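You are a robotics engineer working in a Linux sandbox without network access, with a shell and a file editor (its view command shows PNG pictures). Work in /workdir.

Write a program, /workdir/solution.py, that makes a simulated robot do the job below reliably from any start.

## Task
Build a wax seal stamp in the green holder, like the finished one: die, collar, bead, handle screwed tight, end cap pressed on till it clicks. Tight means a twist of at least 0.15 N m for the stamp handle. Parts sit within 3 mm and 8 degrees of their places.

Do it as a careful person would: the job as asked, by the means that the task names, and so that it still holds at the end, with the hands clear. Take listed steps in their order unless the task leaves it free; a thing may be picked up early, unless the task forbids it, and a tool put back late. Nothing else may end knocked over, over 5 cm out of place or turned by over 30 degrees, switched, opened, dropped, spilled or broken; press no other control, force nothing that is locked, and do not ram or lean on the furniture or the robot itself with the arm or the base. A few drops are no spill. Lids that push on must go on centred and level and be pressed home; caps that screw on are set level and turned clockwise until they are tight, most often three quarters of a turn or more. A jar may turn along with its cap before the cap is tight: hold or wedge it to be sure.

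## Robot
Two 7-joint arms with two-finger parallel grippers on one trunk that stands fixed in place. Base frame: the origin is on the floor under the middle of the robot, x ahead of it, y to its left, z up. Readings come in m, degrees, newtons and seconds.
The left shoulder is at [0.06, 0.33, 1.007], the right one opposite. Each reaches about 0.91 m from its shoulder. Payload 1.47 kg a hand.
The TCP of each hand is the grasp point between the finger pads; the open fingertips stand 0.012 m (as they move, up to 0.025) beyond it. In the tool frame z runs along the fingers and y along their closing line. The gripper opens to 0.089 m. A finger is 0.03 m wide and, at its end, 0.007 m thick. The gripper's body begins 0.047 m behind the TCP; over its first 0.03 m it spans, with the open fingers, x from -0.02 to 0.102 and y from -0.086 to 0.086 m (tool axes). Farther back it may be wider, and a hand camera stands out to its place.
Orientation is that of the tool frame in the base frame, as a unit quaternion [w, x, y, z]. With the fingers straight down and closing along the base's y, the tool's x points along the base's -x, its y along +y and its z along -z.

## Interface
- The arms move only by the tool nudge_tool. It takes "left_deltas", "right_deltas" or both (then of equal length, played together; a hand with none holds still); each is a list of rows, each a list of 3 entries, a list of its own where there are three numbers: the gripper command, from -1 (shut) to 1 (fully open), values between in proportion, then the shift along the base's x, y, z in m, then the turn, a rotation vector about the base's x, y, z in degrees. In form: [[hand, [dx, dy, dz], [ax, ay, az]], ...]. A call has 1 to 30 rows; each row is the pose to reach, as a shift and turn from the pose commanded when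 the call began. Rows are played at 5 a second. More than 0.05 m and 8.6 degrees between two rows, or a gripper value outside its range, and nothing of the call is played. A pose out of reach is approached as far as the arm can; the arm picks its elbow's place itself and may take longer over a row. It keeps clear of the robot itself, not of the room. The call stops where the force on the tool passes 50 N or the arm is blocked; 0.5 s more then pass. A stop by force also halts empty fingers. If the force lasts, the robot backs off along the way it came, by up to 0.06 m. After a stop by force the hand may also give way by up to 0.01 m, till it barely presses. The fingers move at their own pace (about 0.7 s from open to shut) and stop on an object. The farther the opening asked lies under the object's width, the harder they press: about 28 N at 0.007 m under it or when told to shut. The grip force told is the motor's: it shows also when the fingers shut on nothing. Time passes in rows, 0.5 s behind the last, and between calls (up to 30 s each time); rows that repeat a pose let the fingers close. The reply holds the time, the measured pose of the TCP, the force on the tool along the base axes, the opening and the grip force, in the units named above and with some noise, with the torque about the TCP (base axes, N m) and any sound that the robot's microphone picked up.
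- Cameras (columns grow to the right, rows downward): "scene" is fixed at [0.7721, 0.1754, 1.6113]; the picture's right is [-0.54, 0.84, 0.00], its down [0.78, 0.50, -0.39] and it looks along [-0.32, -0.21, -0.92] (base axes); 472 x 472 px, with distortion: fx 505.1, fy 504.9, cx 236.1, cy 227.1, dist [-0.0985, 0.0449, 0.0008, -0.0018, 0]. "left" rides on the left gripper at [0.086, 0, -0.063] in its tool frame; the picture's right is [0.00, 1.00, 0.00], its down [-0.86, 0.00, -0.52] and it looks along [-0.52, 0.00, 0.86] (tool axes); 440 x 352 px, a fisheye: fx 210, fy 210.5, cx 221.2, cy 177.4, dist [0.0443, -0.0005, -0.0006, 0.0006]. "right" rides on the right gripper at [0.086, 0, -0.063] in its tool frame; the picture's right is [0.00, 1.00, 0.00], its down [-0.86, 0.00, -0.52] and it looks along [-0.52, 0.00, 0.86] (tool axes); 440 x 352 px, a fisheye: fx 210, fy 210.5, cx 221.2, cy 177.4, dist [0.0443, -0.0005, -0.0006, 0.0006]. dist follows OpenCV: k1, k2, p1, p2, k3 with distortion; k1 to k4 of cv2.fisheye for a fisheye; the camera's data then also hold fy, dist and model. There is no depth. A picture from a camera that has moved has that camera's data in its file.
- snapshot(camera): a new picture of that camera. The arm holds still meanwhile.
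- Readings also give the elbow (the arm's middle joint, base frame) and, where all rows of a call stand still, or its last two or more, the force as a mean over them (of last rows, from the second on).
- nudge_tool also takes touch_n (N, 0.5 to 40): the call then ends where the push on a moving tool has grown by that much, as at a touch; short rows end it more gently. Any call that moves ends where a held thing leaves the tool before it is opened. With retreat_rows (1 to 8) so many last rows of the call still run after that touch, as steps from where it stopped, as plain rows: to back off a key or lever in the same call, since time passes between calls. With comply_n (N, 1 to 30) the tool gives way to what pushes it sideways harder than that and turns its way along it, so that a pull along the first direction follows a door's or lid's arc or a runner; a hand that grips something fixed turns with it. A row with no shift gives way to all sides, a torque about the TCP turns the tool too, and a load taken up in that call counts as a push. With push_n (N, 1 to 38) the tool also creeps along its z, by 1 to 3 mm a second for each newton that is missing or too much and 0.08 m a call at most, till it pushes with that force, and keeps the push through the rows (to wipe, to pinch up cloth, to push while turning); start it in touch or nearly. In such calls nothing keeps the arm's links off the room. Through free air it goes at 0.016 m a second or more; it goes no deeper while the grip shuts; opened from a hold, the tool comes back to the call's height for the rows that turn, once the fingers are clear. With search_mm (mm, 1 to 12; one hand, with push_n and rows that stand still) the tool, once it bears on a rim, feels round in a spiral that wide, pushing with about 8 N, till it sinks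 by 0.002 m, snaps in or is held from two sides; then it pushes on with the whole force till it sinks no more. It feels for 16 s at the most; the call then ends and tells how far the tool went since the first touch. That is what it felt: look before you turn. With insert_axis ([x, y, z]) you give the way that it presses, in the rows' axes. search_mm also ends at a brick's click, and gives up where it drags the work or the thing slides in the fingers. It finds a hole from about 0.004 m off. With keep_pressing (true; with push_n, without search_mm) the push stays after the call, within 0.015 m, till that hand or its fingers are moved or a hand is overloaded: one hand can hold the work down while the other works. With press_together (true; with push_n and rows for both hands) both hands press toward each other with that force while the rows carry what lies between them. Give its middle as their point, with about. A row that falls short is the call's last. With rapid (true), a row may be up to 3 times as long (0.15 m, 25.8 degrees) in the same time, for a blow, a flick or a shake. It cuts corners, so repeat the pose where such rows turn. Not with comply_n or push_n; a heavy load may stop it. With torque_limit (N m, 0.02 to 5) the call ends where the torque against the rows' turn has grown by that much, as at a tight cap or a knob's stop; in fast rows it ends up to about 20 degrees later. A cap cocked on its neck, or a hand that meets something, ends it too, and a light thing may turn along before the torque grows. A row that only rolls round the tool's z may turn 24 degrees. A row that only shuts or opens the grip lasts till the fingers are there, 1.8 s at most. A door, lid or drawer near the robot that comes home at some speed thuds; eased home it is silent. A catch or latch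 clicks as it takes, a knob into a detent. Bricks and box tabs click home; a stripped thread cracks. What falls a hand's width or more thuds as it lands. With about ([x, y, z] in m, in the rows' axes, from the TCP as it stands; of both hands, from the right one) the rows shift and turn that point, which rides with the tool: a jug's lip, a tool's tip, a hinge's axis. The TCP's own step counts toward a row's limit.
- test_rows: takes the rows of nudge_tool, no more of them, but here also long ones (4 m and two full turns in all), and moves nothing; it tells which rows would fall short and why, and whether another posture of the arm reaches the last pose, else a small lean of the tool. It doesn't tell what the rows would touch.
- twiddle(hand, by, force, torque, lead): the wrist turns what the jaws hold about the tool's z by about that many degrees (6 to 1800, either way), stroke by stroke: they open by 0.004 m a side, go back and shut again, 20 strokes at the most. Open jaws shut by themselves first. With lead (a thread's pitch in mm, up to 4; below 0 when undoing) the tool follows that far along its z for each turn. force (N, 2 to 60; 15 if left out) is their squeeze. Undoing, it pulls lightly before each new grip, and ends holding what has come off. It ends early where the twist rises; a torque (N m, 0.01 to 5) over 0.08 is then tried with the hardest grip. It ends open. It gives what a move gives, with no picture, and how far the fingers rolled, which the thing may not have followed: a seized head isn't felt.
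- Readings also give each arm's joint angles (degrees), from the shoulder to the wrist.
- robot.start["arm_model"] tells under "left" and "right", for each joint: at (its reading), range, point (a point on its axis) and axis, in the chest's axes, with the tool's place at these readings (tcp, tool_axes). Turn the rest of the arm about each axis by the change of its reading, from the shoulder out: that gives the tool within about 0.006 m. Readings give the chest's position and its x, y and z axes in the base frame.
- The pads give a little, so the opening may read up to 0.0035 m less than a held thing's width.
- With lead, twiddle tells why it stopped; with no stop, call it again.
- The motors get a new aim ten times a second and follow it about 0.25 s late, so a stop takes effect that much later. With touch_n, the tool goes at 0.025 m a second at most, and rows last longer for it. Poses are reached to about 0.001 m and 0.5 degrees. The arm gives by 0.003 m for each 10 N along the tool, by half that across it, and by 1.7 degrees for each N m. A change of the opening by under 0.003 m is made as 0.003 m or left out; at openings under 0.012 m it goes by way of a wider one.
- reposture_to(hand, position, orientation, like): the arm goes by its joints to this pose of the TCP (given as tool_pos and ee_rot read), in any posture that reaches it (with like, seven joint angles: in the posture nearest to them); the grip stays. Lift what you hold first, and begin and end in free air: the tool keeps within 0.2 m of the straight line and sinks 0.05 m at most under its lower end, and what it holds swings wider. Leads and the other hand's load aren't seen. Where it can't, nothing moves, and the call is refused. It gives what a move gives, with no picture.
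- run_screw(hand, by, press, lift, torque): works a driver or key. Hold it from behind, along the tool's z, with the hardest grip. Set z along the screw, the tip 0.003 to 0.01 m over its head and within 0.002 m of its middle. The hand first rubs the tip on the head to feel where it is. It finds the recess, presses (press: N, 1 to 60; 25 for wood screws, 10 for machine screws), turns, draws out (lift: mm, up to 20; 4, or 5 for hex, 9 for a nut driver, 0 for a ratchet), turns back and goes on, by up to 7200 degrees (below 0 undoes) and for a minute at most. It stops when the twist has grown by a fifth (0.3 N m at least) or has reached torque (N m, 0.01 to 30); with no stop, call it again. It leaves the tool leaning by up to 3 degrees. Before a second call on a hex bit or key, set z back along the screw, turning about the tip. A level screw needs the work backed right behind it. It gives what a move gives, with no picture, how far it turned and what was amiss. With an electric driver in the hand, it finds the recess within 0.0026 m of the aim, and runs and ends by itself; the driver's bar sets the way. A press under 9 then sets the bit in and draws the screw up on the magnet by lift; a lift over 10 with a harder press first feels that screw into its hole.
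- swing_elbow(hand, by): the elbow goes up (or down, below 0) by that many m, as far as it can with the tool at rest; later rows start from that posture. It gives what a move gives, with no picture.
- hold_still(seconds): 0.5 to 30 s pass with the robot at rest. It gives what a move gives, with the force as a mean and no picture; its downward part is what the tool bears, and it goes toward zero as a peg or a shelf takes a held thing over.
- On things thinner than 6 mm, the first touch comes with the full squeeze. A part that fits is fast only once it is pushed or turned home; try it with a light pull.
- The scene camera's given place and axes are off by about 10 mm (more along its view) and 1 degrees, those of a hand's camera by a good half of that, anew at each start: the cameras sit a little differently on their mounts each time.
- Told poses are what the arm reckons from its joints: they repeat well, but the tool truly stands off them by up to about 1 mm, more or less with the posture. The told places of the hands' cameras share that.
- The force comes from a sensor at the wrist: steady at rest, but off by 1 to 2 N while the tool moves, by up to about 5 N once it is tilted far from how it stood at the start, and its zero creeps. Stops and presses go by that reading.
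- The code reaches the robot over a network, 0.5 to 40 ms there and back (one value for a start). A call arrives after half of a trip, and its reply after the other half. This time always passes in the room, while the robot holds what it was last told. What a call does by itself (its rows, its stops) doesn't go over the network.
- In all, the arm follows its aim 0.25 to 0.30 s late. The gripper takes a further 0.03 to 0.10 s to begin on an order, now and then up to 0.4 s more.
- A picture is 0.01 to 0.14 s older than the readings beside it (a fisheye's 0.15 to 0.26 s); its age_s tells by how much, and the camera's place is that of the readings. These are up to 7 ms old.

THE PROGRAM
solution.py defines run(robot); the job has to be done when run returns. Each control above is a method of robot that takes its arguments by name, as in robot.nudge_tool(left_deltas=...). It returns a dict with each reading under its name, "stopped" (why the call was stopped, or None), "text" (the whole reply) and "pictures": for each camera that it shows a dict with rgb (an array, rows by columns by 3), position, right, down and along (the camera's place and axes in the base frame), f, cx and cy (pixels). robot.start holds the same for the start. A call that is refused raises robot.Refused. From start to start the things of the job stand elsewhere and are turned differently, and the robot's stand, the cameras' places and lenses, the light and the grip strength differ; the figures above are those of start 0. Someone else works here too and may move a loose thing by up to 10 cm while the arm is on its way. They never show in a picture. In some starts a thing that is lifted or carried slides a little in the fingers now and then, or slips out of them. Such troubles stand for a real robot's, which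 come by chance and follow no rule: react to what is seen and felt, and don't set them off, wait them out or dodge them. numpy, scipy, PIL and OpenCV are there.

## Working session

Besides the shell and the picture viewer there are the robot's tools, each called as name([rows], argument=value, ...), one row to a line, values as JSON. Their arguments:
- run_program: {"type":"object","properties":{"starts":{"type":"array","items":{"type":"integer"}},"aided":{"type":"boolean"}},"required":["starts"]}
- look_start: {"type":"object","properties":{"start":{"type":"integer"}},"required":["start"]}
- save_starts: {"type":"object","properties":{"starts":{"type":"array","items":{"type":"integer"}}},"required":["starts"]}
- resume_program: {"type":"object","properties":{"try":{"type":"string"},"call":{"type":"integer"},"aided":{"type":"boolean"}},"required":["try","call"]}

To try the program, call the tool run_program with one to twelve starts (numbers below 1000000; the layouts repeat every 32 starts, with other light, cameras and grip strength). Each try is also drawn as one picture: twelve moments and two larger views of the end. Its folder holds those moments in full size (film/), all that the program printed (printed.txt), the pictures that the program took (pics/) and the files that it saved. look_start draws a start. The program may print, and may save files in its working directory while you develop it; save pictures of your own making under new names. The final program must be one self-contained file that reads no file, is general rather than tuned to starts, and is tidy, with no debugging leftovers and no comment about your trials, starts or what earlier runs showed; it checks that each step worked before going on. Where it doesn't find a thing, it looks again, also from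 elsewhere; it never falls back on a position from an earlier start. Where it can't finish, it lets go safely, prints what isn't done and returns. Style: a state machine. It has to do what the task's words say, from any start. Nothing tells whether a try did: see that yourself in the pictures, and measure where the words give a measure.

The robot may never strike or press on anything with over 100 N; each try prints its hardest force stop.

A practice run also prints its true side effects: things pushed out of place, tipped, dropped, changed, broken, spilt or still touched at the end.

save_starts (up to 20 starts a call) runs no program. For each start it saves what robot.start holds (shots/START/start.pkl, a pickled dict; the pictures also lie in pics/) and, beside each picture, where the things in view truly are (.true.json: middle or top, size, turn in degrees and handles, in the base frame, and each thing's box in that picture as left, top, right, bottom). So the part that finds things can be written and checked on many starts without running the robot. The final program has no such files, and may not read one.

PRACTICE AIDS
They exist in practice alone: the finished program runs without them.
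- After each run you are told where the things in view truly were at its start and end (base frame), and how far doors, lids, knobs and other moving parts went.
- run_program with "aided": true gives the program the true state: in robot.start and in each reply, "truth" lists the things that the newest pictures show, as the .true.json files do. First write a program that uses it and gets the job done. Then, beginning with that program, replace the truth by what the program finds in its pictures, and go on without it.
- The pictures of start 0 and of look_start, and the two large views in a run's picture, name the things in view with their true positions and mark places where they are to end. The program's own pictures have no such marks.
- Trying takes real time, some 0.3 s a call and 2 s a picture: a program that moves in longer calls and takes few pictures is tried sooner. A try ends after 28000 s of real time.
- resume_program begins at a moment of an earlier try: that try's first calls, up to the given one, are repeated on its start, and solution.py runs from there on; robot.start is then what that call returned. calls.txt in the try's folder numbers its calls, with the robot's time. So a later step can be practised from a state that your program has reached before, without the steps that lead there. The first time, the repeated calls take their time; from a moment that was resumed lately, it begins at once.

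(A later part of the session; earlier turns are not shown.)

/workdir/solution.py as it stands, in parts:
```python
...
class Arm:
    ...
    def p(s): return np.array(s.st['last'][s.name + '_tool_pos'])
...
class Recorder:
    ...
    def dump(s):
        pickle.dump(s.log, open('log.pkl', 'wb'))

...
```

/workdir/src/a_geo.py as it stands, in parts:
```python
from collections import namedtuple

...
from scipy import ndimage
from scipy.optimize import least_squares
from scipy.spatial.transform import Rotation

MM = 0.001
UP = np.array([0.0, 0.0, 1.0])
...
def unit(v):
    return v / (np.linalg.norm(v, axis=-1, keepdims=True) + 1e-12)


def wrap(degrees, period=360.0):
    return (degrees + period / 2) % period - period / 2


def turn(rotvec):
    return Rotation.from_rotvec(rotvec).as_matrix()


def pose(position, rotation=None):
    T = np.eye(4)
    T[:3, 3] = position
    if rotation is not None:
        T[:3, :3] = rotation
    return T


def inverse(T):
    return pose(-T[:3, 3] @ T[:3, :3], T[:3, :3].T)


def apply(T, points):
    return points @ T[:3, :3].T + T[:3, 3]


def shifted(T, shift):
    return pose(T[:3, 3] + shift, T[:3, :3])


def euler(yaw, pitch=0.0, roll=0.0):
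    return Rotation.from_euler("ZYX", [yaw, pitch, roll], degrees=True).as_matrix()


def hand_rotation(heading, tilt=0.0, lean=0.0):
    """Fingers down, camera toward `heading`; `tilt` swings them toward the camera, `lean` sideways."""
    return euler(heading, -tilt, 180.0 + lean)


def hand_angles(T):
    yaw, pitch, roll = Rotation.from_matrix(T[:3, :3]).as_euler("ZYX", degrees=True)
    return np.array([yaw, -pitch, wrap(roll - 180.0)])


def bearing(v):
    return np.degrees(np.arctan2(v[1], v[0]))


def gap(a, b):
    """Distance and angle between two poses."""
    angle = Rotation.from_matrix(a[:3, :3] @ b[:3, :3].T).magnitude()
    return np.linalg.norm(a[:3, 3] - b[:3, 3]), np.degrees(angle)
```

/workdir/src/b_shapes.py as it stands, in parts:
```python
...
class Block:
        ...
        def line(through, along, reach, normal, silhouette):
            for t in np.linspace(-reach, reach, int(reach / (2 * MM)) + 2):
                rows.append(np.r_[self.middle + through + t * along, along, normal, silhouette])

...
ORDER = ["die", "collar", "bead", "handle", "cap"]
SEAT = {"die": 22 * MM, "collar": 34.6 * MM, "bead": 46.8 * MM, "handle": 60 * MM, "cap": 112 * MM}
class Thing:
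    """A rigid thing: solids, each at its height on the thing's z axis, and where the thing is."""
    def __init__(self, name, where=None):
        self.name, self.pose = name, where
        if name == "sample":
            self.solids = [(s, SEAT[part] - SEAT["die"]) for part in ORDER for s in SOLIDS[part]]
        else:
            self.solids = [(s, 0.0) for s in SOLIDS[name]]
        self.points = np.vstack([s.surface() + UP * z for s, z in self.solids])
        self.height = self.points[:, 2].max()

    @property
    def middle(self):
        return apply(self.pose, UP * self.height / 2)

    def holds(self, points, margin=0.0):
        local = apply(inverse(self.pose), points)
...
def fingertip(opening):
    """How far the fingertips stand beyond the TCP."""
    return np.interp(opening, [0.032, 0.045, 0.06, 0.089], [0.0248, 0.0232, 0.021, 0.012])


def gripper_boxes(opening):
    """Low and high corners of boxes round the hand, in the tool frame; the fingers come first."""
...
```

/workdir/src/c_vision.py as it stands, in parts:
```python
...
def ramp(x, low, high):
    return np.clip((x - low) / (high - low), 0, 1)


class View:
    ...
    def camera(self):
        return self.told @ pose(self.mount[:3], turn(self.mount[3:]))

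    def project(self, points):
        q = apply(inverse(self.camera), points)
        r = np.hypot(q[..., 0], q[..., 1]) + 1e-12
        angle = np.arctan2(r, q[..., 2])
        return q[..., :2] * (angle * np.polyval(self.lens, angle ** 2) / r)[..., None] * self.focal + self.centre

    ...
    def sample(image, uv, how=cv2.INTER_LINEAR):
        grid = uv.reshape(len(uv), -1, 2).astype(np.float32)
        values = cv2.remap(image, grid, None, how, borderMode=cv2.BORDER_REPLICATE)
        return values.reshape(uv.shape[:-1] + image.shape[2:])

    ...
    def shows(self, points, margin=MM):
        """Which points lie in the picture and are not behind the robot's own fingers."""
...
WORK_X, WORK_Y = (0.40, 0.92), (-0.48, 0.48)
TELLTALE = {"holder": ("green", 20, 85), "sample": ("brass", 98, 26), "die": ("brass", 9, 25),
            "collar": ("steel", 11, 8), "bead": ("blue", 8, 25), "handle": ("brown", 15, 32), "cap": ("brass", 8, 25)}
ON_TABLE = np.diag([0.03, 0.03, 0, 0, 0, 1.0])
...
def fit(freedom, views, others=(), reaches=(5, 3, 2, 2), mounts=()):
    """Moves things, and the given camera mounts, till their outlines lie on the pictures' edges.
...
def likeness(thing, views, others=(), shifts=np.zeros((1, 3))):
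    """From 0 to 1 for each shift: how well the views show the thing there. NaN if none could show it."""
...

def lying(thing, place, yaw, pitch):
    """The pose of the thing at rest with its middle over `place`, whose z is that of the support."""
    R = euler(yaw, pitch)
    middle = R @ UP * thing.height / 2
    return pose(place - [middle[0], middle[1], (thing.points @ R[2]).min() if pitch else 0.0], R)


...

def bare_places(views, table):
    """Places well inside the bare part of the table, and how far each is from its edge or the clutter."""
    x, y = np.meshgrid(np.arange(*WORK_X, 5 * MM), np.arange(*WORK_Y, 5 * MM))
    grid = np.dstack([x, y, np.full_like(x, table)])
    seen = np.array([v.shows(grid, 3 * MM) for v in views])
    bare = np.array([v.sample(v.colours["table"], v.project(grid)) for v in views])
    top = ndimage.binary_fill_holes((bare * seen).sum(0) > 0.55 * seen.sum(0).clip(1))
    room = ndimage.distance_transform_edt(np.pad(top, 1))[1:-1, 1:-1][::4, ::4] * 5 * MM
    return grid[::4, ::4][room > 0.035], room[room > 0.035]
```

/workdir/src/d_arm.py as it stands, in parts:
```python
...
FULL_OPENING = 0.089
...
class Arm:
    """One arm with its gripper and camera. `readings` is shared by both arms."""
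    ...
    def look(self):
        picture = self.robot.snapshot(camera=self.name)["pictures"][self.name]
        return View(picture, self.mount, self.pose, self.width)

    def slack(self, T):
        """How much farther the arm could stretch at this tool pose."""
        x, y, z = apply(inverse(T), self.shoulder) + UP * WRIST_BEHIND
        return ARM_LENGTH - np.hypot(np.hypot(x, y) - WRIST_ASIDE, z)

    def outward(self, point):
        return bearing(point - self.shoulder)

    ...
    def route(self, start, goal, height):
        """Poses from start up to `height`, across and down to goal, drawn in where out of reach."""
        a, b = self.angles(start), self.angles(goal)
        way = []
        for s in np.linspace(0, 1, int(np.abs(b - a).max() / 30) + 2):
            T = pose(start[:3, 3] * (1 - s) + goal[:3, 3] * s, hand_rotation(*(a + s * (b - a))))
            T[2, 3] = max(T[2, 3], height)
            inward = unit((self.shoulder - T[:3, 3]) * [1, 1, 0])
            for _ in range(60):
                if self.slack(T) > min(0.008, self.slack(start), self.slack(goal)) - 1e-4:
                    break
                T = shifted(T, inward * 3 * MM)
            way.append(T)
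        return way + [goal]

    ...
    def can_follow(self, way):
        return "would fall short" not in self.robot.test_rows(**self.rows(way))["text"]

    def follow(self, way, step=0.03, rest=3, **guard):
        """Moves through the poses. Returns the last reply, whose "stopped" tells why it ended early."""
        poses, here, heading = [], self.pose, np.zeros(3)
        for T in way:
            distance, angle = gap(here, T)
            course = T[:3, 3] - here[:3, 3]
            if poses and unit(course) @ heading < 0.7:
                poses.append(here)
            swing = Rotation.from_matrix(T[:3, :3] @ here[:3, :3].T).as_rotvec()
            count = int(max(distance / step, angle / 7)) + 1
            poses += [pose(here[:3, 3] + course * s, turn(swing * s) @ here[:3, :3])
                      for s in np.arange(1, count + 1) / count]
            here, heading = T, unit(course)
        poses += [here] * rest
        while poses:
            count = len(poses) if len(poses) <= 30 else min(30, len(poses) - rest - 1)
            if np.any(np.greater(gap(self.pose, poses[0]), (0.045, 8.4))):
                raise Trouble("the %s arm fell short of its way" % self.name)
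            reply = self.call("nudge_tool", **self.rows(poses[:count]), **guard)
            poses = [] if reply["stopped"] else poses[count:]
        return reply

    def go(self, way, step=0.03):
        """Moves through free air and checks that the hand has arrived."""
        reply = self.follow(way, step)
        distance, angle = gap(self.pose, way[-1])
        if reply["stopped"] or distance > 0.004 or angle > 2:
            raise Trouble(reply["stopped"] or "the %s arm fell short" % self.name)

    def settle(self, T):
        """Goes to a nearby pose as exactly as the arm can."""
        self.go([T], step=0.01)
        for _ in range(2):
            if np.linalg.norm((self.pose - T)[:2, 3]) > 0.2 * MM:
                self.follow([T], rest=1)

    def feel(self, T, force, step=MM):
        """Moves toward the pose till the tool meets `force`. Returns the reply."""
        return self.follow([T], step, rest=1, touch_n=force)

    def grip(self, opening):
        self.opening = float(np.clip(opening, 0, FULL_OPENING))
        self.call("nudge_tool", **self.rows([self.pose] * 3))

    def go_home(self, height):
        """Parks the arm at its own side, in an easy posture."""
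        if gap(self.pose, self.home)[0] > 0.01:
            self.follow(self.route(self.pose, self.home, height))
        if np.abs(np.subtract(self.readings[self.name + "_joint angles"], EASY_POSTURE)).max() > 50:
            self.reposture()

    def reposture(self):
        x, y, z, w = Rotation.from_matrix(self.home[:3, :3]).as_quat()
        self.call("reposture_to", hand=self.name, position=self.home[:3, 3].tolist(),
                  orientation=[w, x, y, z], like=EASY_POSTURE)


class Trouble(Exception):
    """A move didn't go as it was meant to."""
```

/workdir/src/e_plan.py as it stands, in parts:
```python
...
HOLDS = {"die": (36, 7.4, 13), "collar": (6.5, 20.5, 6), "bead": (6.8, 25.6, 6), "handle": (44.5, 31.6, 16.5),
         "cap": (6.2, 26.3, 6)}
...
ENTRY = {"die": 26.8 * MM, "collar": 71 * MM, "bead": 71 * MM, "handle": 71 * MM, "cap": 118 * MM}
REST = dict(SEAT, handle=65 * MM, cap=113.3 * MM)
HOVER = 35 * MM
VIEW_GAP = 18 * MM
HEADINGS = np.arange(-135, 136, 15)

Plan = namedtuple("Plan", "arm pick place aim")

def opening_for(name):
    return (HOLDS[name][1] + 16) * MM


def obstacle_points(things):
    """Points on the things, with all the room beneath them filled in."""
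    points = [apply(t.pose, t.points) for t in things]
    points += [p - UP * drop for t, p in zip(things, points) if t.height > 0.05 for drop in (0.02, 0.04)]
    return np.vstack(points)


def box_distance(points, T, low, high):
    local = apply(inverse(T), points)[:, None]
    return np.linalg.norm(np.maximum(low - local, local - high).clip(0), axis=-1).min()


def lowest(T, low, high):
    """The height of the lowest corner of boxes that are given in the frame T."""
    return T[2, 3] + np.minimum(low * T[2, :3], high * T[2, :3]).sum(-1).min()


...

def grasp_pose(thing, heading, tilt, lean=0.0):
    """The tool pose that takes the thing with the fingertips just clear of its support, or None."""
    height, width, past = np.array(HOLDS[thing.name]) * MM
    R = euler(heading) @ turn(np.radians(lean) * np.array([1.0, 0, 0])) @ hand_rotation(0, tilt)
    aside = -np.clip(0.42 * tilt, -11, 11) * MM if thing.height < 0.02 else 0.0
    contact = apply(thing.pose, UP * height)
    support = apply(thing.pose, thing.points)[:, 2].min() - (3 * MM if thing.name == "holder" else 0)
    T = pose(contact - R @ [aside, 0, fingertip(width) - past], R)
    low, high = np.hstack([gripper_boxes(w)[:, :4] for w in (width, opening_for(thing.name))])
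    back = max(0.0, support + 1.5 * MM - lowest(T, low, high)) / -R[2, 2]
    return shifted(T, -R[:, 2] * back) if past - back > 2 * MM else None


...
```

View /workdir/dev/v.png

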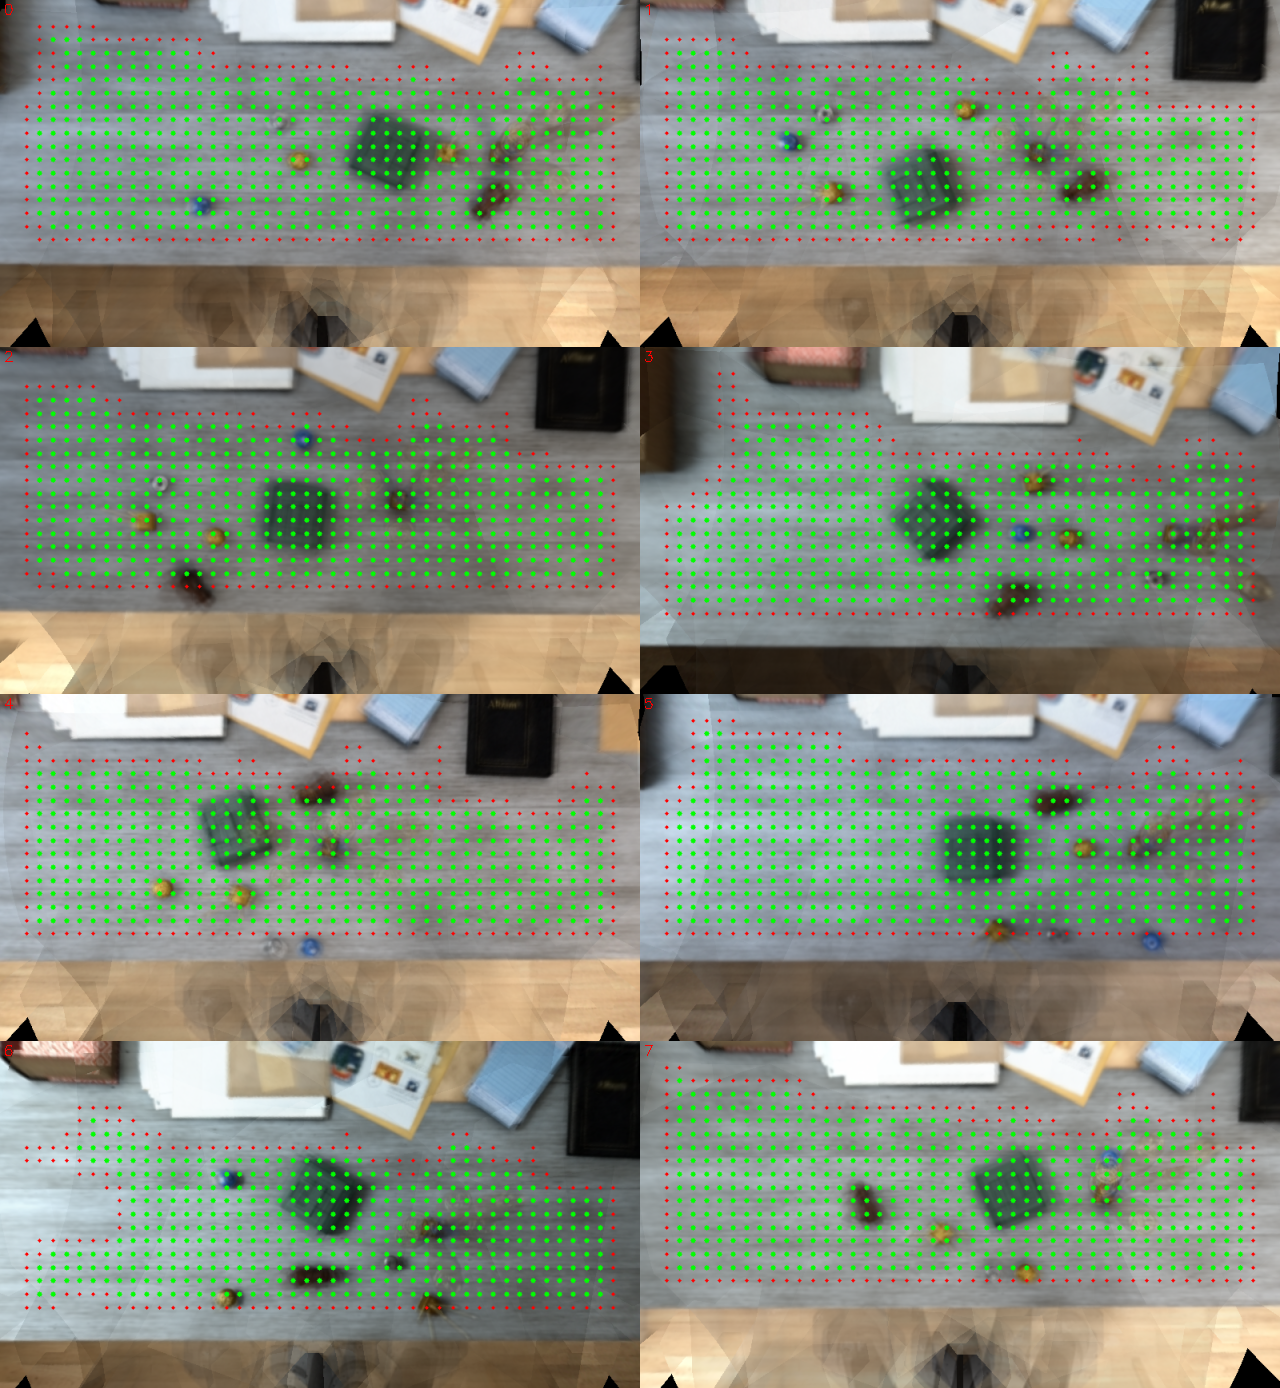

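```bash
cd /workdir; python3 - <<'E'
s=open('src/c_vision.py').read()
a=s.index('def lying('); b=s.index('def bare_places')
s=s[:a]+'''def resting(thing, place, yaw, pitch):
    """The pose of a thing at rest with its telltale over `place`, whose z is that of the support."""
    R = euler(yaw, pitch)
    x, y, _ = R @ UP * TELLTALE[thing.name][1] * MM
    return pose(place - [x, y, (thing.points @ R[2]).min() if pitch else 0.0], R)


def candidates(thing, pitch, views, support, others):
    """The places on the support where the views agree on the thing's telltale colour."""
    colour, along, size = TELLTALE[thing.name]
    height = apply(resting(thing, UP * 0, 0, pitch), UP * along * MM)[2]
    x, y = np.meshgrid(np.arange(*WORK_X, 3 * MM), np.arange(*WORK_Y, 3 * MM))
    grid = np.dstack([x, y, np.full_like(x, support + height)])
    total, weight = np.zeros_like(x), np.zeros_like(x)
    for view in views:
        ray = view.camera[:3, 3] - grid
        w = view.shows(grid, 3 * MM) * (unit(ray)[..., 2] / np.linalg.norm(ray, axis=-1) * 0.3) ** 2
        value = view.sample(view.colours[colour], view.project(grid))
        total += w * (1 - value if colour == "steel" else value)
        weight += w
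    fused = total / (weight + 0.05)
    response = ndimage.gaussian_filter(fused, size / 12) - ndimage.gaussian_filter(fused, size / 4)
    peaks = (response == ndimage.maximum_filter(response, 7)) & (response > 0.08)
    places = grid[peaks][np.argsort(-response[peaks])] - UP * height
    return [p for p in places if all(np.linalg.norm((o.middle - p)[:2]) > 0.018 for o in others)][:5]


def find(name, views, support, others, pitches):
    """The best fitting pose of a thing at rest: (likeness, thing), or (0, None)."""
    ticks = np.arange(-5, 6) * (3 if name == "holder" else 1.5) * MM
    shifts = np.array([[x, y, 0] for x in ticks for y in ticks])
    best = (0.0, None)
    for pitch in pitches:
        for place in candidates(Thing(name), pitch, views, support, others):
            near = sorted((v for v in views if v.shows(place[None] + UP * 0.01, 8 * MM)[0]),
                          key=lambda v: np.linalg.norm(v.camera[:3, 3] - place))[:5]
            thing, trials = Thing(name), []
            for yaw in range(0, 360 if pitch % 180 else 90 if thing.square else 1, 15):
                thing.pose = resting(thing, place, yaw, pitch)
                score = np.nan_to_num(likeness(thing, near[:2], others, shifts))
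                trials.append((score.max(), yaw, shifted(thing.pose, shifts[score.argmax()])))
            score, _, thing.pose = max(trials)
            if score > 0.15:
                fit({thing: ON_TABLE}, near, others, reaches=(4, 3, 2))
                score = np.nan_to_num(likeness(thing, near, others)[0])
                best = max(best, (score, thing), key=lambda found: found[0])
    return best


'''+s[b:]
s=s.replace('"handle": ("brown", 15, 32)','"handle": ("brown", 41, 32)').replace('"die": ("brass", 9, 25)','"die": ("brass", 8, 25)')
open('src/c_vision.py','w').write(s)
s=open('src/b_shapes.py').read()
s=s.replace('''        self.height = self.points[:, 2].max()
''','''        self.height = self.points[:, 2].max()
        self.square = isinstance(self.solids[0][0], Block)

    @property
    def upright(self):
        return self.pose[2, 2] > 0.9
''')
open('src/b_shapes.py','w').write(s)

s=open('src/e_plan.py').read()
a=s.index('def grasp_pose(')
s=s[:a]+'''def grasp_pose(thing, heading, tilt, lean):
    """The tool pose that takes the thing with the fingertips just clear of its support, or None."""
    height, width, past = np.array(HOLDS[thing.name]) * MM
    R = turn(np.radians(lean) * thing.pose[:3, 2]) @ hand_rotation(heading, tilt)
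    aside = -np.clip(0.42 * tilt, -11, 11) * MM if thing.height < 0.02 else 0.0
    T = pose(apply(thing.pose, UP * height) - R @ [aside, 0, fingertip(width) - past], R)
    low, high = np.hstack([gripper_boxes(w)[:, :4] for w in (width, opening_for(thing.name))])
    support = apply(thing.pose, thing.points)[:, 2].min()
    back = max(0.0, support + 1.5 * MM - lowest(T, low, high)) / -R[2, 2]
    return shifted(T, -R[:, 2] * back) if past - back > 2 * MM else None


def grasps(thing, arm):
    """All the ways to take a thing, as (cost, (heading, tilt, lean))."""
    if thing.upright:
        outward = arm.outward(thing.middle)
        return [(t / 12 + (t / 20) ** 2, (outward + h, t, 0)) for h in HEADINGS for t in (0, 8, 15, 20, 25, 30)]
    return [(abs(lean) / 8 + (t / 40) ** 2, (bearing(thing.pose[:3, 2]) + flip, t, lean))
            for flip in (0, 180) for t in range(-45, 46, 5) for lean in (0, -10, 10, -20, 20)]


def slant(hold):
    """The tilt of the tool at which a thing, held at the pose `hold` in the tool frame, is upright."""
    return np.degrees(np.arctan2(hold[0, 2], -hold[2, 2]))


def placing_pose(hold, foot, heading, tilt=None):
    """The tool pose that brings a held thing's foot to `foot`, upright unless a tilt is given."""
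    R = hand_rotation(heading, slant(hold) if tilt is None else tilt)
    return pose(foot - R @ hold[:3, 3], R)


def square_heading(hold, holder, heading):
    """The heading nearest to the given one at which the held die lines up with the pocket."""
    die = placing_pose(hold, UP, heading) @ hold
    return heading + wrap(bearing(holder.pose[:3, 0]) - bearing(die[:3, 0]), 90)


class Planner:
    """Chooses arm, grasp and destination for a part: onto the stamp if it can, else a step toward that."""

    def __init__(self, job, thing):
        self.job, self.thing, self.table = job, thing, job.table
        self.opening = opening_for(thing.name)
        self.holder = job.things["holder"]
        self.all = obstacle_points(job.others(thing.name))
        self.loose = obstacle_points([t for t in job.others(thing.name) if t.name not in job.built + ["holder"]])
        self.known = {}

    def strain(self, arm, T, lift, obstacles):
        """The strain of a pose that is reached from `lift` above."""
        key = (arm.name, T.round(3).tobytes())
        if key not in self.known:
            clear = arm.slack(shifted(T, UP * lift)) > 0.5 * MM
            self.known[key] = strain(arm, T, self.opening, obstacles, self.table) if clear else np.inf
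        return self.known[key]

    def picks(self):
        found = []
        for arm in self.job.arms:
            for cost, angles in grasps(self.thing, arm):
                T = grasp_pose(self.thing, *angles)
                if T is not None:
                    found.append((cost + self.strain(arm, T, HOVER, self.all), arm, angles, T))
        return sorted((f for f in found if f[0] < np.inf), key=lambda f: f[0])

    def spots(self):
        """A few free places from which the builder's arm can take a part, as (cost, place)."""
        places, room = self.job.bare
        free = np.linalg.norm(places[:, None, :2] - self.all[:, :2], axis=-1).min(1)
        reach = np.linalg.norm((places - self.job.builder.shoulder)[:, :2], axis=1)
        cost = (3 * ramp(-room, -0.09, -0.035) ** 2 + 5 * ramp(-free, -0.1, -0.03) ** 2 + 5 * ramp(reach, 0.62, 0.69)
                + 3 * np.linalg.norm(places - self.thing.middle, axis=1))
        chosen = []
        for i in np.argsort(cost):
            if free[i] > 0.035 and reach[i] < 0.69 and all(np.linalg.norm(places[i] - p) > 0.05 for _, p in chosen):
                chosen.append((cost[i], places[i]))
        return chosen[:7]

    def onto_stamp(self, arm, hold, tilt):
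        name = self.thing.name
        if not self.thing.upright or (name == "handle" and tilt):
            return
        foot = self.holder.pose[:3, 3] + UP * REST[name]
        headings = arm.outward(foot) + HEADINGS
        if name == "die":
            headings = {round(square_heading(hold, self.holder, h), 1) for h in headings}
        for heading in headings:
            T = placing_pose(hold, foot, heading)
            yield self.strain(arm, T, ENTRY[name] + VIEW_GAP - REST[name], self.loose), T

    def stood_on_table(self, arm, hold, tilt):
        for cost, place in self.free if -50 < slant(hold) < 63 else ():
            for heading in arm.outward(place) + HEADINGS[1::2]:
                T = placing_pose(hold, place, heading)
                yield cost + (slant(hold) / 40) ** 2 + self.strain(arm, T, HOVER, self.all), T

    def laid_on_table(self, arm, hold, tilt):
        """Lays the thing down again, turned so that it can be stood up from there."""
        pitch = np.degrees(np.arccos(self.thing.pose[2, 2]))
        flip = 0 if wrap(slant(hold) - tilt) > 0 else 180
        laid = Thing(self.thing.name)
        for cost, place in self.free if not self.thing.upright else ():
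            for heading in arm.outward(place) + HEADINGS[1::2]:
                laid.pose = resting(laid, place, heading + flip, pitch)
                T = placing_pose(hold, laid.pose[:3, 3], heading, tilt)
                if self.strain(arm, T, HOVER, self.all) < np.inf:
                    again = grasp_pose(laid, heading + flip, -25, 0)
                    later = min(self.strain(a, again, HOVER, self.all) for a in self.job.arms)
                    yield cost + self.strain(arm, T, HOVER, self.all) + later, T

    def plans(self):
        """Plans, the best first."""
        picks, self.free = self.picks(), self.spots()
        for aim, places in (("mount", self.onto_stamp), ("stand", self.stood_on_table), ("lay", self.laid_on_table)):
            plans, usable = [], 0
            for cost, arm, angles, T in picks:
                options = sorted(places(arm, inverse(T) @ self.thing.pose, angles[1]), key=lambda o: o[0])
                options = [o for o in options[:3] if o[0] < np.inf]
                plans += [(cost + more, Plan(arm, angles, place, aim)) for more, place in options]
                usable += bool(options)
                if usable >= (60 if aim == "mount" else 12):
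                    break
            yield from (plan for _, plan in sorted(plans, key=lambda p: p[0])[:14])

'''
s=s.replace('"arm pick place aim"','"arm angles place aim"')
open('src/e_plan.py','w').write(s)
E
cat > src/f_job.py <<'E'

# ---------------------------------------------------------------- the job

TABLE = 0.76
# Survey views of the left arm, as the camera's place with heading and tilt; the right arm's are mirrored.
SURVEY = [(0.63, 0.20, 1.04, 0, 15), (0.66, 0.22, 1.03, 80, 15), (0.74, 0.12, 1.01, -10, 0),
          (0.63, 0.02, 1.04, -80, 15), (0.56, 0.08, 1.05, -20, 40)]
CAMERA = np.array([0.086, 0, -0.063])
PITCHES = {"holder": (0,), "sample": (0,), "bead": (0,), "handle": (82, 0), "cap": (0,), "die": (0, 90), "collar": (0,)}
FOUND = 0.35


def freedom(shift, yaw=0.0, rise=0.0):
    return np.diag([shift, shift, rise, 0, 0, np.radians(yaw)])


class Job:
    """The state machine: each state is a method that does one step and returns the next state."""

    def __init__(self, robot):
        self.robot, self.table = robot, TABLE
        readings = dict(robot.start)
        self.arms = [Arm(robot, readings, "left", 1), Arm(robot, readings, "right", -1)]
        self.arm = self.arms[0]
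        self.things, self.built, self.lost = {}, [], []
        self.plan = self.hold = self.bare = None
        self.visits = Counter()

    def run(self):
        state = self.survey
        while state:
            self.visits[state, len(self.built)] += 1
            if self.visits[state, len(self.built)] > 10:
                state = self.give_up
            try:
                state = state()
            except (Trouble, self.robot.Refused) as trouble:
                print("Trouble:", trouble)
                state = self.recover if state != self.give_up else None

    # ------------------------------------------------------------ helpers

    @property
    def part(self):
        return self.things[ORDER[len(self.built)]]

    @property
    def builder(self):
        return min(self.arms, key=lambda arm: np.linalg.norm(arm.shoulder - self.things["holder"].middle))

    @property
    def cruise(self):
        return self.table + 0.175

    def others(self, name):
        return [t for t in self.things.values() if t.name != name and t.name not in self.lost]

    def use(self, arm):
        if arm is not self.arm:
            self.arm.go_home(self.cruise)
        self.arm = arm

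    def view_from(self, place, heading, tilt):
        R = hand_rotation(heading, tilt)
        T = self.arm.within_reach(pose(place - R @ CAMERA, R), 0.01)
        self.arm.opening = self.arm.opening if self.hold is not None else FULL_OPENING
        self.arm.follow(self.arm.route(self.arm.pose, T, self.cruise))
        return self.arm.look()

    def sweep(self, shift=0.0):
        views = []
        for arm in sorted(self.arms, key=lambda arm: arm is not self.arm):
            self.use(arm)
            views += [self.view_from(np.array([x + shift, y * arm.side, z]), heading * arm.side, tilt)
                      for x, y, z, heading, tilt in SURVEY]
        return views

    def locate(self, name, views):
        score, thing = find(name, views, self.table, self.others(name), PITCHES[name])
        print("find", name, round(score, 2))
        if score > FOUND:
            self.things[name] = thing
            self.lost = [n for n in self.lost if n != name]
        return score > FOUND

    def calibrate(self, views, arms, reaches):
        things = list(self.things.values())
        fit({t: ON_TABLE for t in things if t.name != "sample"}, views, things, reaches, [a.mount for a in arms])

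    def carry_way(self, start, goal, hold):
        """The lowest way on which the hand and its part pass everything else."""
        obstacles = obstacle_points(self.others(self.part.name))
        hand = gripper_boxes(opening_for(self.part.name))
        load = self.part.points.min(0)[None], self.part.points.max(0)[None]
        for height in max(start[2, 3] + 0.015, goal[2, 3]) + np.arange(0, 0.16, 0.015):
            way = self.arm.route(start, goal, height)
            poses = [T for a, b in zip(way, way[1:-1]) for T in between(a, b, 0.01)] + way[:1]
            if all(min(box_distance(obstacles, T, *hand), box_distance(obstacles, T @ hold, *load),
                       lowest(T, *hand) - self.table, lowest(T @ hold, *load) - self.table) > 0.011 for T in poses):
                break
        return way

    def above_place(self, plan):
        name = self.part.name
        return shifted(plan.place, UP * (ENTRY[name] + VIEW_GAP - REST[name] if plan.aim == "mount" else 0.012))

    def holding(self):
        return self.hold is not None and abs(self.arm.width - HOLDS[self.part.name][1] * MM) < 3.5 * MM

    def let_go(self):
        """Opens the fingers and draws them back along their own length, then up."""
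        arm = self.arm
        self.hold = None
        arm.grip(max(arm.opening, arm.width + 0.014))
        back = shifted(arm.pose, -arm.pose[:3, 2] * 0.035 if abs(hand_angles(arm.pose)[1]) > 32 else UP * 0.02)
        arm.follow([back, arm.within_reach(shifted(back, UP * 0.025), 0.002)], step=0.01)

    def dropped(self):
        print("The", self.part.name, "left the fingers.")
        self.part.pose = shifted(self.part.pose, (self.arm.pose[:3, 3] - self.part.middle) * [1, 1, 0])
        self.lost.append(self.part.name)
        self.hold = None
        return self.search

    # ------------------------------------------------------------ states

    def survey(self):
        """Looks over the table with both hands, finds the things and corrects the cameras' mounts."""
        for arm in self.arms:
            arm.reposture()
        views = self.sweep(-0.02 * (self.visits[self.survey, 0] - 1))
        if not self.locate("holder", views):
            self.arm.go_home(self.cruise)
            return self.survey
        self.calibrate(views, self.arms, (14, 10, 6, 4))
        for name in ("sample", "bead", "handle", "cap", "die", "collar"):
            if not self.locate(name, views):
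                self.lost.append(name)
            if name == "handle":
                self.calibrate(views, self.arms, (5, 3, 2))
        for arm in sorted(self.arms, key=lambda arm: arm is self.builder):
            self.calibrate([v for v in views if v.mount is arm.mount], [arm], (4, 3, 2, 2))
        self.bare = bare_places(views, self.table)
        return self.search if self.lost else self.choose

    def search(self):
        """Looks for what is lost: from above where it was last, then over the whole table."""
        for name in list(self.lost):
            if name in self.things:
                place = self.things[name].middle * [1, 1, 0] + UP * (self.table + 0.25)
                outward = self.arm.outward(place)
                self.locate(name, [self.view_from(place + aside * euler(outward)[:, 1], outward + turned, 20)
                                   for aside, turned in ((-0.05, -30), (0.05, 30))])
        if self.lost and self.hold is None:
            views = self.sweep(0.025 * (self.visits[self.search, len(self.built)] % 3 - 1))
            for name in list(self.lost):
                self.locate(name, views)
        if self.lost:
            return self.search
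        return self.choose

    def choose(self):
        """Picks the best plan for the next part that the arm can really carry out."""
        for plan in Planner(self, self.part).plans():
            self.use(plan.arm)
            T = grasp_pose(self.part, *plan.angles)
            way = plan.arm.route(plan.arm.pose, shifted(T, UP * HOVER), self.cruise) + [T]
            way += self.carry_way(T, self.above_place(plan), inverse(T) @ self.part.pose) + [plan.place]
            if plan.arm.can_follow(way):
                self.plan = plan
                print(self.part.name, plan.arm.name, plan.aim, np.round(plan.angles), hand_angles(plan.place).round())
                return self.approach
        raise Trouble("no way to take the " + self.part.name)

    def approach(self):
        """Hovers over the part and looks whether it is still there."""
        arm, part = self.arm, self.part
        arm.opening = opening_for(part.name)
        arm.go(arm.route(arm.pose, shifted(grasp_pose(part, *self.plan.angles), UP * HOVER), self.cruise))
        view, before = arm.look(), part.pose
        fit({part: freedom(0.01, 20)}, [view], self.others(part.name), (7, 5, 3, 2, 2))
        score = likeness(part, [view], self.others(part.name))[0]
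        print("near", round(score, 2), np.round((part.pose - before)[:3, 3] / MM, 1))
        if not score > FOUND:
            part.pose = before
            self.lost.append(part.name)
            return self.search
        distance, angle = gap(part.pose, before)
        if distance > 5 * MM or (angle > 6 and (part.square or not part.upright)):
            return self.choose
        if not part.upright:
            turned = wrap(bearing(part.pose[:3, 2]) - bearing(before[:3, 2]))
            self.plan = self.plan._replace(angles=np.add(self.plan.angles, [turned, 0, 0]))
        return self.grasp

    def grasp(self):
        arm, part = self.arm, self.part
        T = grasp_pose(part, *self.plan.angles)
        arm.settle(shifted(T, UP * HOVER))
        for force in (4, 6):
            arm.feel(T, force, step=4 * MM)
            if gap(arm.pose, T)[0] < 1.5 * MM:
                arm.grip(HOLDS[part.name][1] * MM - 0.009)
                hold = inverse(arm.pose) @ part.pose
                self.hold = shifted(hold, -apply(hold, UP * HOLDS[part.name][0] * MM) * [0, 1, 0])
                break
        if not self.holding():
            self.let_go()
            self.lost.append(part.name)
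            return self.search
        if part.upright:
            self.see_hold(arm.look())
        return self.carry

    def see_hold(self, view):
        part = self.part
        part.pose = before = self.arm.pose @ self.hold
        fit({part: freedom(3 * MM, 4)}, [view], (), (4, 3, 2, 2))
        print("hold", np.round((part.pose - before)[:3, 3] @ self.arm.pose[:3, :3] / MM, 2), np.round(gap(part.pose, before)[1], 1),
              np.round(likeness(part, [view]), 2))
        self.hold = inverse(self.arm.pose) @ part.pose

    def carry(self):
        reply = self.arm.follow(self.carry_way(self.arm.pose, self.above_place(self.plan), self.hold), step=0.02)
        if not self.holding():
            return self.dropped()
        if reply["stopped"]:
            raise Trouble(reply["stopped"])
        return self.align if self.plan.aim == "mount" else self.set_down

    def set_down(self):
        """Puts the part on the table, where the next grasp can take it."""
        arm, part = self.arm, self.part
        arm.look()
        arm.feel(shifted(self.plan.place, -UP * 0.006), 2)
        part.pose = arm.pose @ self.hold
        part.pose = resting(part, apply(part.pose, UP * TELLTALE[part.name][1] * MM) * [1, 1, 0] + UP * self.table,
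                            bearing(part.pose[:3, 0 if self.plan.aim == "stand" else 2]),
                            0 if self.plan.aim == "stand" else np.degrees(np.arccos(part.pose[2, 2])))
        self.let_go()
        return self.choose

    def base(self):
        """The thing that takes the next part."""
        return self.things[{"die": "holder", "cap": "handle"}.get(self.part.name, "die")]

    def align(self):
        """Sees the held part and the work in one picture and brings them into line."""
        arm, part, base = self.arm, self.part, self.base()
        view = arm.look()
        self.see_hold(view)
        before = base.pose
        fit({base: freedom(5 * MM, 5)}, [view], list(self.things.values()), (6, 4, 3, 2, 2))
        for thing in [self.things[n] for n in self.built] + [self.things["holder"]]:
            if thing is not base:
                thing.pose = shifted(thing.pose, (base.pose - before)[:3, 3])
        print("base", np.round((base.pose - before)[:3, 3] / MM, 2), np.round(likeness(base, [view], list(self.things.values())), 2))
        here, self.plan = arm.pose, self.plan._replace(place=self.seat_pose(REST[part.name]))
        distance, angle = gap(here, self.above_place(self.plan))
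        if distance > 3 * MM or angle > 3:
            arm.go([self.above_place(self.plan)])
            return self.align
        return self.insert

    def seat_pose(self, height):
        """The tool pose that holds the part in line with the work, its foot at `height` above the table."""
        heading = hand_angles(self.arm.pose)[0]
        if self.part.name == "die":
            heading = square_heading(self.hold, self.things["holder"], heading)
        return placing_pose(self.hold, self.base().pose[:3, 3] * [1, 1, 0] + UP * (self.table + height), heading)

    def foot(self):
        return (self.arm.pose @ self.hold)[2, 3] - self.table

    def insert(self):
        """Lowers the part; where it lands on the rim, tries the places round about."""
        arm, name = self.arm, self.part.name
        entry, rest = self.seat_pose(ENTRY[name]), self.seat_pose(REST[name])
        aside = euler(hand_angles(entry)[0])
        for x, y in PECKS:
            shift = aside @ [x, y, 0]
            arm.settle(shifted(entry, shift + UP * 2 * MM))
            arm.feel(shifted(entry, shift - UP * 3.5 * MM), 3)
            print("peck", np.round([x / MM, y / MM], 1), np.round(((arm.pose - entry)[:3, 3] - shift) @ aside / MM, 2), round((self.foot() - ENTRY[name]) / MM, 1),
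                  self.arm.readings[arm.name + "_force"])
            if not self.holding():
                return self.dropped()
            if self.foot() < ENTRY[name] - 2.2 * MM:
                arm.feel(shifted(rest, shift - UP * 2 * MM), 4, step=1.5 * MM)
                print("rest", round((self.foot() - REST[name]) / MM, 1), self.arm.readings[arm.name + "_force"])
                return {"handle": self.screw, "cap": self.press}.get(name, self.release)
            arm.follow([shifted(arm.pose, UP * 2 * MM)], rest=0)
        arm.go([self.above_place(self.plan)])
        return self.align

    def release(self):
        part = self.part
        part.pose = self.arm.pose @ self.hold
        part.pose = pose(part.pose[:3, 3] * [1, 1, 0] + UP * (self.table + SEAT[part.name]), euler(bearing(part.pose[:3, 0])))
        self.let_go()
        self.arm.look()
        self.built.append(part.name)
        return self.finish if self.built == ORDER else self.choose

    def screw(self):
        arm = self.arm
        for _ in range(5):
            reply = arm.call("twiddle", hand=arm.name, by=540, force=15, torque=0.07, lead=1.25)
            print("twiddle", reply["fingers rolled"], reply["stopped"], round(self.foot() / MM, 1))
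            if reply["stopped"]:
                break
        reply = arm.call("twiddle", hand=arm.name, by=40, force=15, torque=0.25, lead=1.25)
        print("tighten", reply["fingers rolled"], reply["stopped"], round(self.foot() / MM, 1))
        arm.opening = arm.width
        arm.look()
        return self.release

    def press(self):
        arm = self.arm
        for force in (12, 20, 28):
            reply = arm.feel(shifted(arm.pose, -UP * (force * 0.35 + 3) * MM), force)
            print("press", reply.get("heard"), reply["stopped"], round(self.foot() / MM, 1), reply[arm.name + "_force"])
            if reply.get("heard"):
                break
        arm.follow([self.seat_pose(SEAT["cap"])], step=MM)
        return self.release

    def recover(self):
        self.let_go()
        self.arm.go_home(self.cruise)
        self.lost.append(self.part.name)
        return self.search

    def finish(self):
        self.arm.go_home(self.cruise)
        print("The stamp is built.")

    def give_up(self):
        self.let_go()
        self.arm.go_home(self.cruise)
        print("Not done:", ", ".join(ORDER[len(self.built):]))


PECKS = sorted((((i + j % 2 / 2) * 0.8 * MM, j * 0.7 * MM) for i in range(-4, 5) for j in range(-2, 3)),
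               key=lambda p: np.hypot(p[0], 1.6 * p[1]))[:17]


def run(robot):
    Job(robot).run()
E
python3 - <<'E'
s=open('/workdir/src/d_arm.py').read()
s=s.replace('''            inward = unit((self.shoulder - T[:3, 3]) * [1, 1, 0])
            for _ in range(60):
                if self.slack(T) > min(0.008, self.slack(start), self.slack(goal)) - 1e-4:
                    break
                T = shifted(T, inward * 3 * MM)
            way.append(T)
''','''            way.append(self.within_reach(T, min(0.008, self.slack(start), self.slack(goal)) - 1e-4))
''').replace('''    def outward(self''','''    def within_reach(self, T, slack):
        """The pose, drawn in toward the shoulder till the arm has that much slack."""
        inward = unit((self.shoulder - T[:3, 3]) * [1, 1, 0])
        for _ in range(150):
            if self.slack(T) < slack:
                T = shifted(T, inward * 2 * MM)
        return T

    def outward(self''').replace('''            distance, angle = gap(here, T)
            course''','''            course''').replace('''            swing = Rotation.from_matrix(T[:3, :3] @ here[:3, :3].T).as_rotvec()
            count = int(max(distance / step, angle / 7)) + 1
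            poses += [pose(here[:3, 3] + course * s, turn(swing * s) @ here[:3, :3])
                      for s in np.arange(1, count + 1) / count]
''','''            poses += between(here, T, step)
''')
open('/workdir/src/d_arm.py','w').write(s)
s=open('/workdir/src/a_geo.py').read()
s=s.replace('import namedtuple','import Counter, namedtuple').replace('from scipy.optimize import least_squares\n','')
s+='''
def between(a, b, step):
    """Even steps from pose a to pose b, each at most `step` and 7 degrees; a itself is left out."""
    distance, angle = gap(a, b)
    count = int(max(distance / step, angle / 7)) + 1
    swing = Rotation.from_matrix(b[:3, :3] @ a[:3, :3].T).as_rotvec()
    return [pose(a[:3, 3] * (1 - s) + b[:3, 3] * s, turn(swing * s) @ a[:3, :3]) for s in np.arange(1, count + 1) / count]

'''
open('/workdir/src/a_geo.py','w').write(s)
E
cat > dev/rec.py <<'E'

import pickle, traceback, copy, builtins, time as _time
NAMES={'die holder':'holder','square bee die':'die','stamp collar':'collar','porcelain bead':'bead','stamp handle':'handle','brass end cap':'cap','finished seal stamp':'sample'}
_lines = []
def print(*a):
    _lines.append(' '.join(str(x) for x in a))
class Recorder:
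    def __init__(s, robot):
        s._r = robot; s.start = robot.start; s.Refused = robot.Refused
        s.log = [('start', {}, robot.start)]; s.truth = {}; s.clock = 0; s.job = None
        s.note(robot.start)
    def note(s, r):
        s.clock = r.get('clock', s.clock)
        for t in r.get('truth', []) or []:
            if t['name'] in NAMES: s.truth[NAMES[t['name']]] = t
    def __getattr__(s, name):
        f = getattr(s._r, name)
        def call(**kw):
            r = f(**kw); j = s.job
            r2 = dict(r)
            if name != 'snapshot': r2.pop('pictures', None)
            else: r2['job'] = dict(things={n: t.pose.copy() for n, t in j.things.items()}, hold=None if j.hold is None else j.hold.copy(), built=list(j.built), mounts={a.name: a.mount.copy() for a in j.arms}, state=j.state_name)
            s.log.append((name, kw, r2)); s.note(r)
            if name == 'test_rows' and 'short' in r['text']: print('   test:', r['text'][:170])
            if r.get('heard'): print('   heard', r['heard'])
            if r.get('stopped') and 'as much as was asked' not in r['stopped']: print('   stopped:', r['stopped'][:150])
            if name == 'snapshot' and j.state_name not in ('survey', 'search') and len(j.built) < 5:
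                n = ORDER[len(j.built)]
                for t in r.get('truth', []) or []:
                    if NAMES.get(t['name']) == n:
                        T = j.arm.pose @ j.hold if j.hold is not None else j.things[n].pose
                        c = apply(T, UP * {'die': .0245, 'collar': .006, 'bead': .0065, 'handle': .029, 'cap': .006}[n])
                        print('   pic', len(s.log) - 1, 'true-believed', np.round((np.array(t['centre']) - c) * 1e3, 1), 'tilt', t['tilt'], 'yaw', t['yaw'])
            return r
        return call
def _traced(name, f):
    def state(self):
        self.state_name = name
        print('[%d %.0fs] %s' % (len(self.robot.log) - 1, self.robot.clock, name))
        return f(self)
    state.__name__ = name
    return state
for _n in STATES: setattr(Job, _n, _traced(_n, getattr(Job, _n)))
def run(robot0):
    robot = Recorder(robot0); job = robot.job = Job(robot); job.state_name = ''
    try: job.run()
    except Exception: print(traceback.format_exc())
    finally:
        pickle.dump(robot.log, open('log.pkl', 'wb')); open('trace.txt', 'w').write('\n'.join(_lines) + '\n')
        builtins.print(_lines[-1][-300:])
E
cat > dev/build.sh <<'E'
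#!/bin/bash
cd /workdir
if [ "$1" = final ]; then cat src/[a-f]_*.py > solution.py; else
(cat src/[a-f]_*.py; python3 - <<'P'
import re
s=open('/workdir/src/f_job.py').read()
print('STATES =',re.findall(r'def (\w+)\(self\):',s[s.index('---- states'):]) and [n for n in re.findall(r'def (\w+)\(self\):',s[s.index('---- states'):]) if n not in ('base','foot')])
P
cat dev/rec.py) > solution.py; fi
python3 -c "import ast;ast.parse(open('/workdir/solution.py').read())"
E
chmod +x dev/build.sh; dev/build.sh; python3 - <<'E'
import json,glob
seen={}
for f in glob.glob('/workdir/shots/*/pics/*.true.json'):
    for t in json.load(open(f))['things']:
        if t['foot_top_z'][1]>0.79 and t['name'] not in ('square bee die','stamp handle','finished seal stamp'): seen.setdefault(t['name'],[]).append((t['centre'],t['size'],t['foot_top_z']))
for k,v in seen.items(): print(k,len(v),v[0])
E
```

```text
(no output)
```

run_program(starts=[0], aided=true)

```text
start 0: the program ran to its end; ended at 302 s after 137 calls; force stops 0; side effects: none; picture: runs/013_start0/film.png
truly, at the start (base frame, m): die holder middle [0.574, 0.085, 0.773], turned 12.0 degrees; square bee die middle [0.618, 0.201, 0.784], turned 67.0 degrees; stamp collar middle [0.669, 0.158, 0.766], turned 174.0 degrees; porcelain bead middle [0.755, -0.029, 0.766], turned 69.0 degrees; stamp handle middle [0.584, -0.114, 0.775], turned -77.0 degrees; brass end cap middle [0.74, 0.114, 0.766], turned -140.0 degrees; finished seal stamp middle [0.69, -0.165, 0.811], turned -100.0 degrees
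truly, at the end (base frame, m): die holder middle [0.574, 0.085, 0.773], turned 12.0 degrees; square bee die middle [0.575, 0.085, 0.806], turned 12.0 degrees; stamp collar middle [0.658, 0.179, 0.77], turned -142.0 degrees; porcelain bead middle [0.755, -0.029, 0.766], turned 69.0 degrees; stamp handle middle [0.584, -0.114, 0.775], turned -77.0 degrees; brass end cap middle [0.74, 0.114, 0.766], turned -140.0 degrees; finished seal stamp middle [0.69, -0.165, 0.811], turned -100.0 degrees
truly, parts that move: top check of the blue pad turns from 0 (shut) to 170 (open) degrees: -0 at the start, -0 to -0 on the way, -0 at the end; top check of the purple pad turns from 0 (shut) to 170 (open) degrees: -0 at the start, -0 to -0 on the way, -0 at the end; black album cover turns from 0 (shut) to 178 (open) degrees: -0 at the start, -0 to -0 on the way, -0 at the end
Not done: collar, bead, handle, cap
```

```bash
cd /workdir; cat $(ls -d runs/*_start0 | tail -1)/trace.txt
```

```text
[0 0s] survey
find holder 0.82
find sample 0.52
find bead 0.86
find handle 0.75
find cap 0.93
find die 0.79
find collar 0.98
[23 55s] choose
die left mount [2. 0. 0.] [-53.  -0.   0.]
[25 70s] approach
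   pic 27 true-believed [ 1.1 -0.8 -0.5] tilt 0 yaw 67.0
near 0.96 [-0.5 -0.1  0. ]
[27 76s] grasp
   pic 32 true-believed [ 1.6 -0.   0.5] tilt 0 yaw 67.0
hold [-0.13  0.06  0.  ] 0.3 [0.88]
[32 82s] carry
[33 86s] align
   pic 34 true-believed [ 0.7 -0.6  0.1] tilt 0 yaw 12.0
hold [-0.82  0.78  0.  ] 0.1 [0.73]
base [-0.36  0.11  0.  ] [1.]
[34 86s] insert
peck [0. 0.] [-0.    0.03 -1.3 ] -1.3 [-0.7, -0.2, -0.4]
peck [-0.8  0. ] [ 0.24 -0.43 -2.  ] -2.0 [-0.2, -0.3, 0.0]
peck [0.8 0. ] [ 0.33 -0.25 -0.5 ] -0.5 [-0.3, 0.1, 0.0]
peck [-0.4 -0.7] [ 0.34  0.29 -3.3 ] -3.3 [0.0, 0.2, -0.6]
rest 0.0 [0.0, 0.1, 0.3]
[53 110s] release
   pic 56 true-believed [ 1.9 -0.3 -0.5] tilt 0 yaw 12.0
[56 113s] choose
collar left mount [-16.   0.   0.] [-25.  -0.   0.]
[57 113s] approach
   pic 59 true-believed [ 0.5 -0.3  0. ] tilt 0 yaw 174.0
near 1.0 [-0.1 -0.2  0. ]
[59 118s] grasp
   pic 63 true-believed [ 0.6 -0.1  0. ] tilt 0 yaw 174.0
hold [-0.3  -0.27 -0.  ] 0.0 [1.]
[63 123s] carry
   stopped: stopped in row 5 (left hand): the held thing left the tool; the commanded pose is now the measured one
The collar left the fingers.
[64 125s] search
find collar 0.67
[68 132s] choose
collar left mount [-20.  30.   0.] [-25.  30.   0.]
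[69 132s] approach
   pic 71 true-believed [-187.3  127.6    4. ] tilt 90 yaw -142.0
near 0.01 [ 4.  -0.8  0. ]
[71 137s] search
find collar 0.66
[75 145s] choose
Trouble: no way to take the collar
[75 145s] recover
[78 154s] search
find collar 0.63
[82 164s] choose
collar right mount [15. 25.  0.] [39. 25.  0.]
[84 171s] approach
   pic 86 true-believed [  3.  350.3   4. ] tilt 90 yaw -142.0
near nan [-0.9 -0.7  0. ]
[86 176s] search
find collar 0.72
[90 184s] choose
collar right mount [ 3. 20.  0.] [39. 20.  0.]
[91 184s] approach
   pic 93 true-believed [-182.3  469.9    4. ] tilt 90 yaw -142.0
near 0.24 [ 4.4 -2.4  0. ]
[93 189s] search
find collar 0.67
[97 197s] choose
Trouble: no way to take the collar
[97 197s] recover
[100 205s] search
find collar 0.65
[104 214s] choose
Trouble: no way to take the collar
[104 214s] recover
[107 224s] search
find collar 0.61
[111 233s] choose
Trouble: no way to take the collar
[111 233s] recover
[115 244s] search
find collar 0.59
[119 254s] choose
Trouble: no way to take the collar
[119 254s] recover
[122 263s] search
find collar 0.6
[126 272s] choose
Trouble: no way to take the collar
[126 272s] recover
[129 282s] search
find collar 0.58
[133 291s] give_up
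Not done: collar, bead, handle, cap
```

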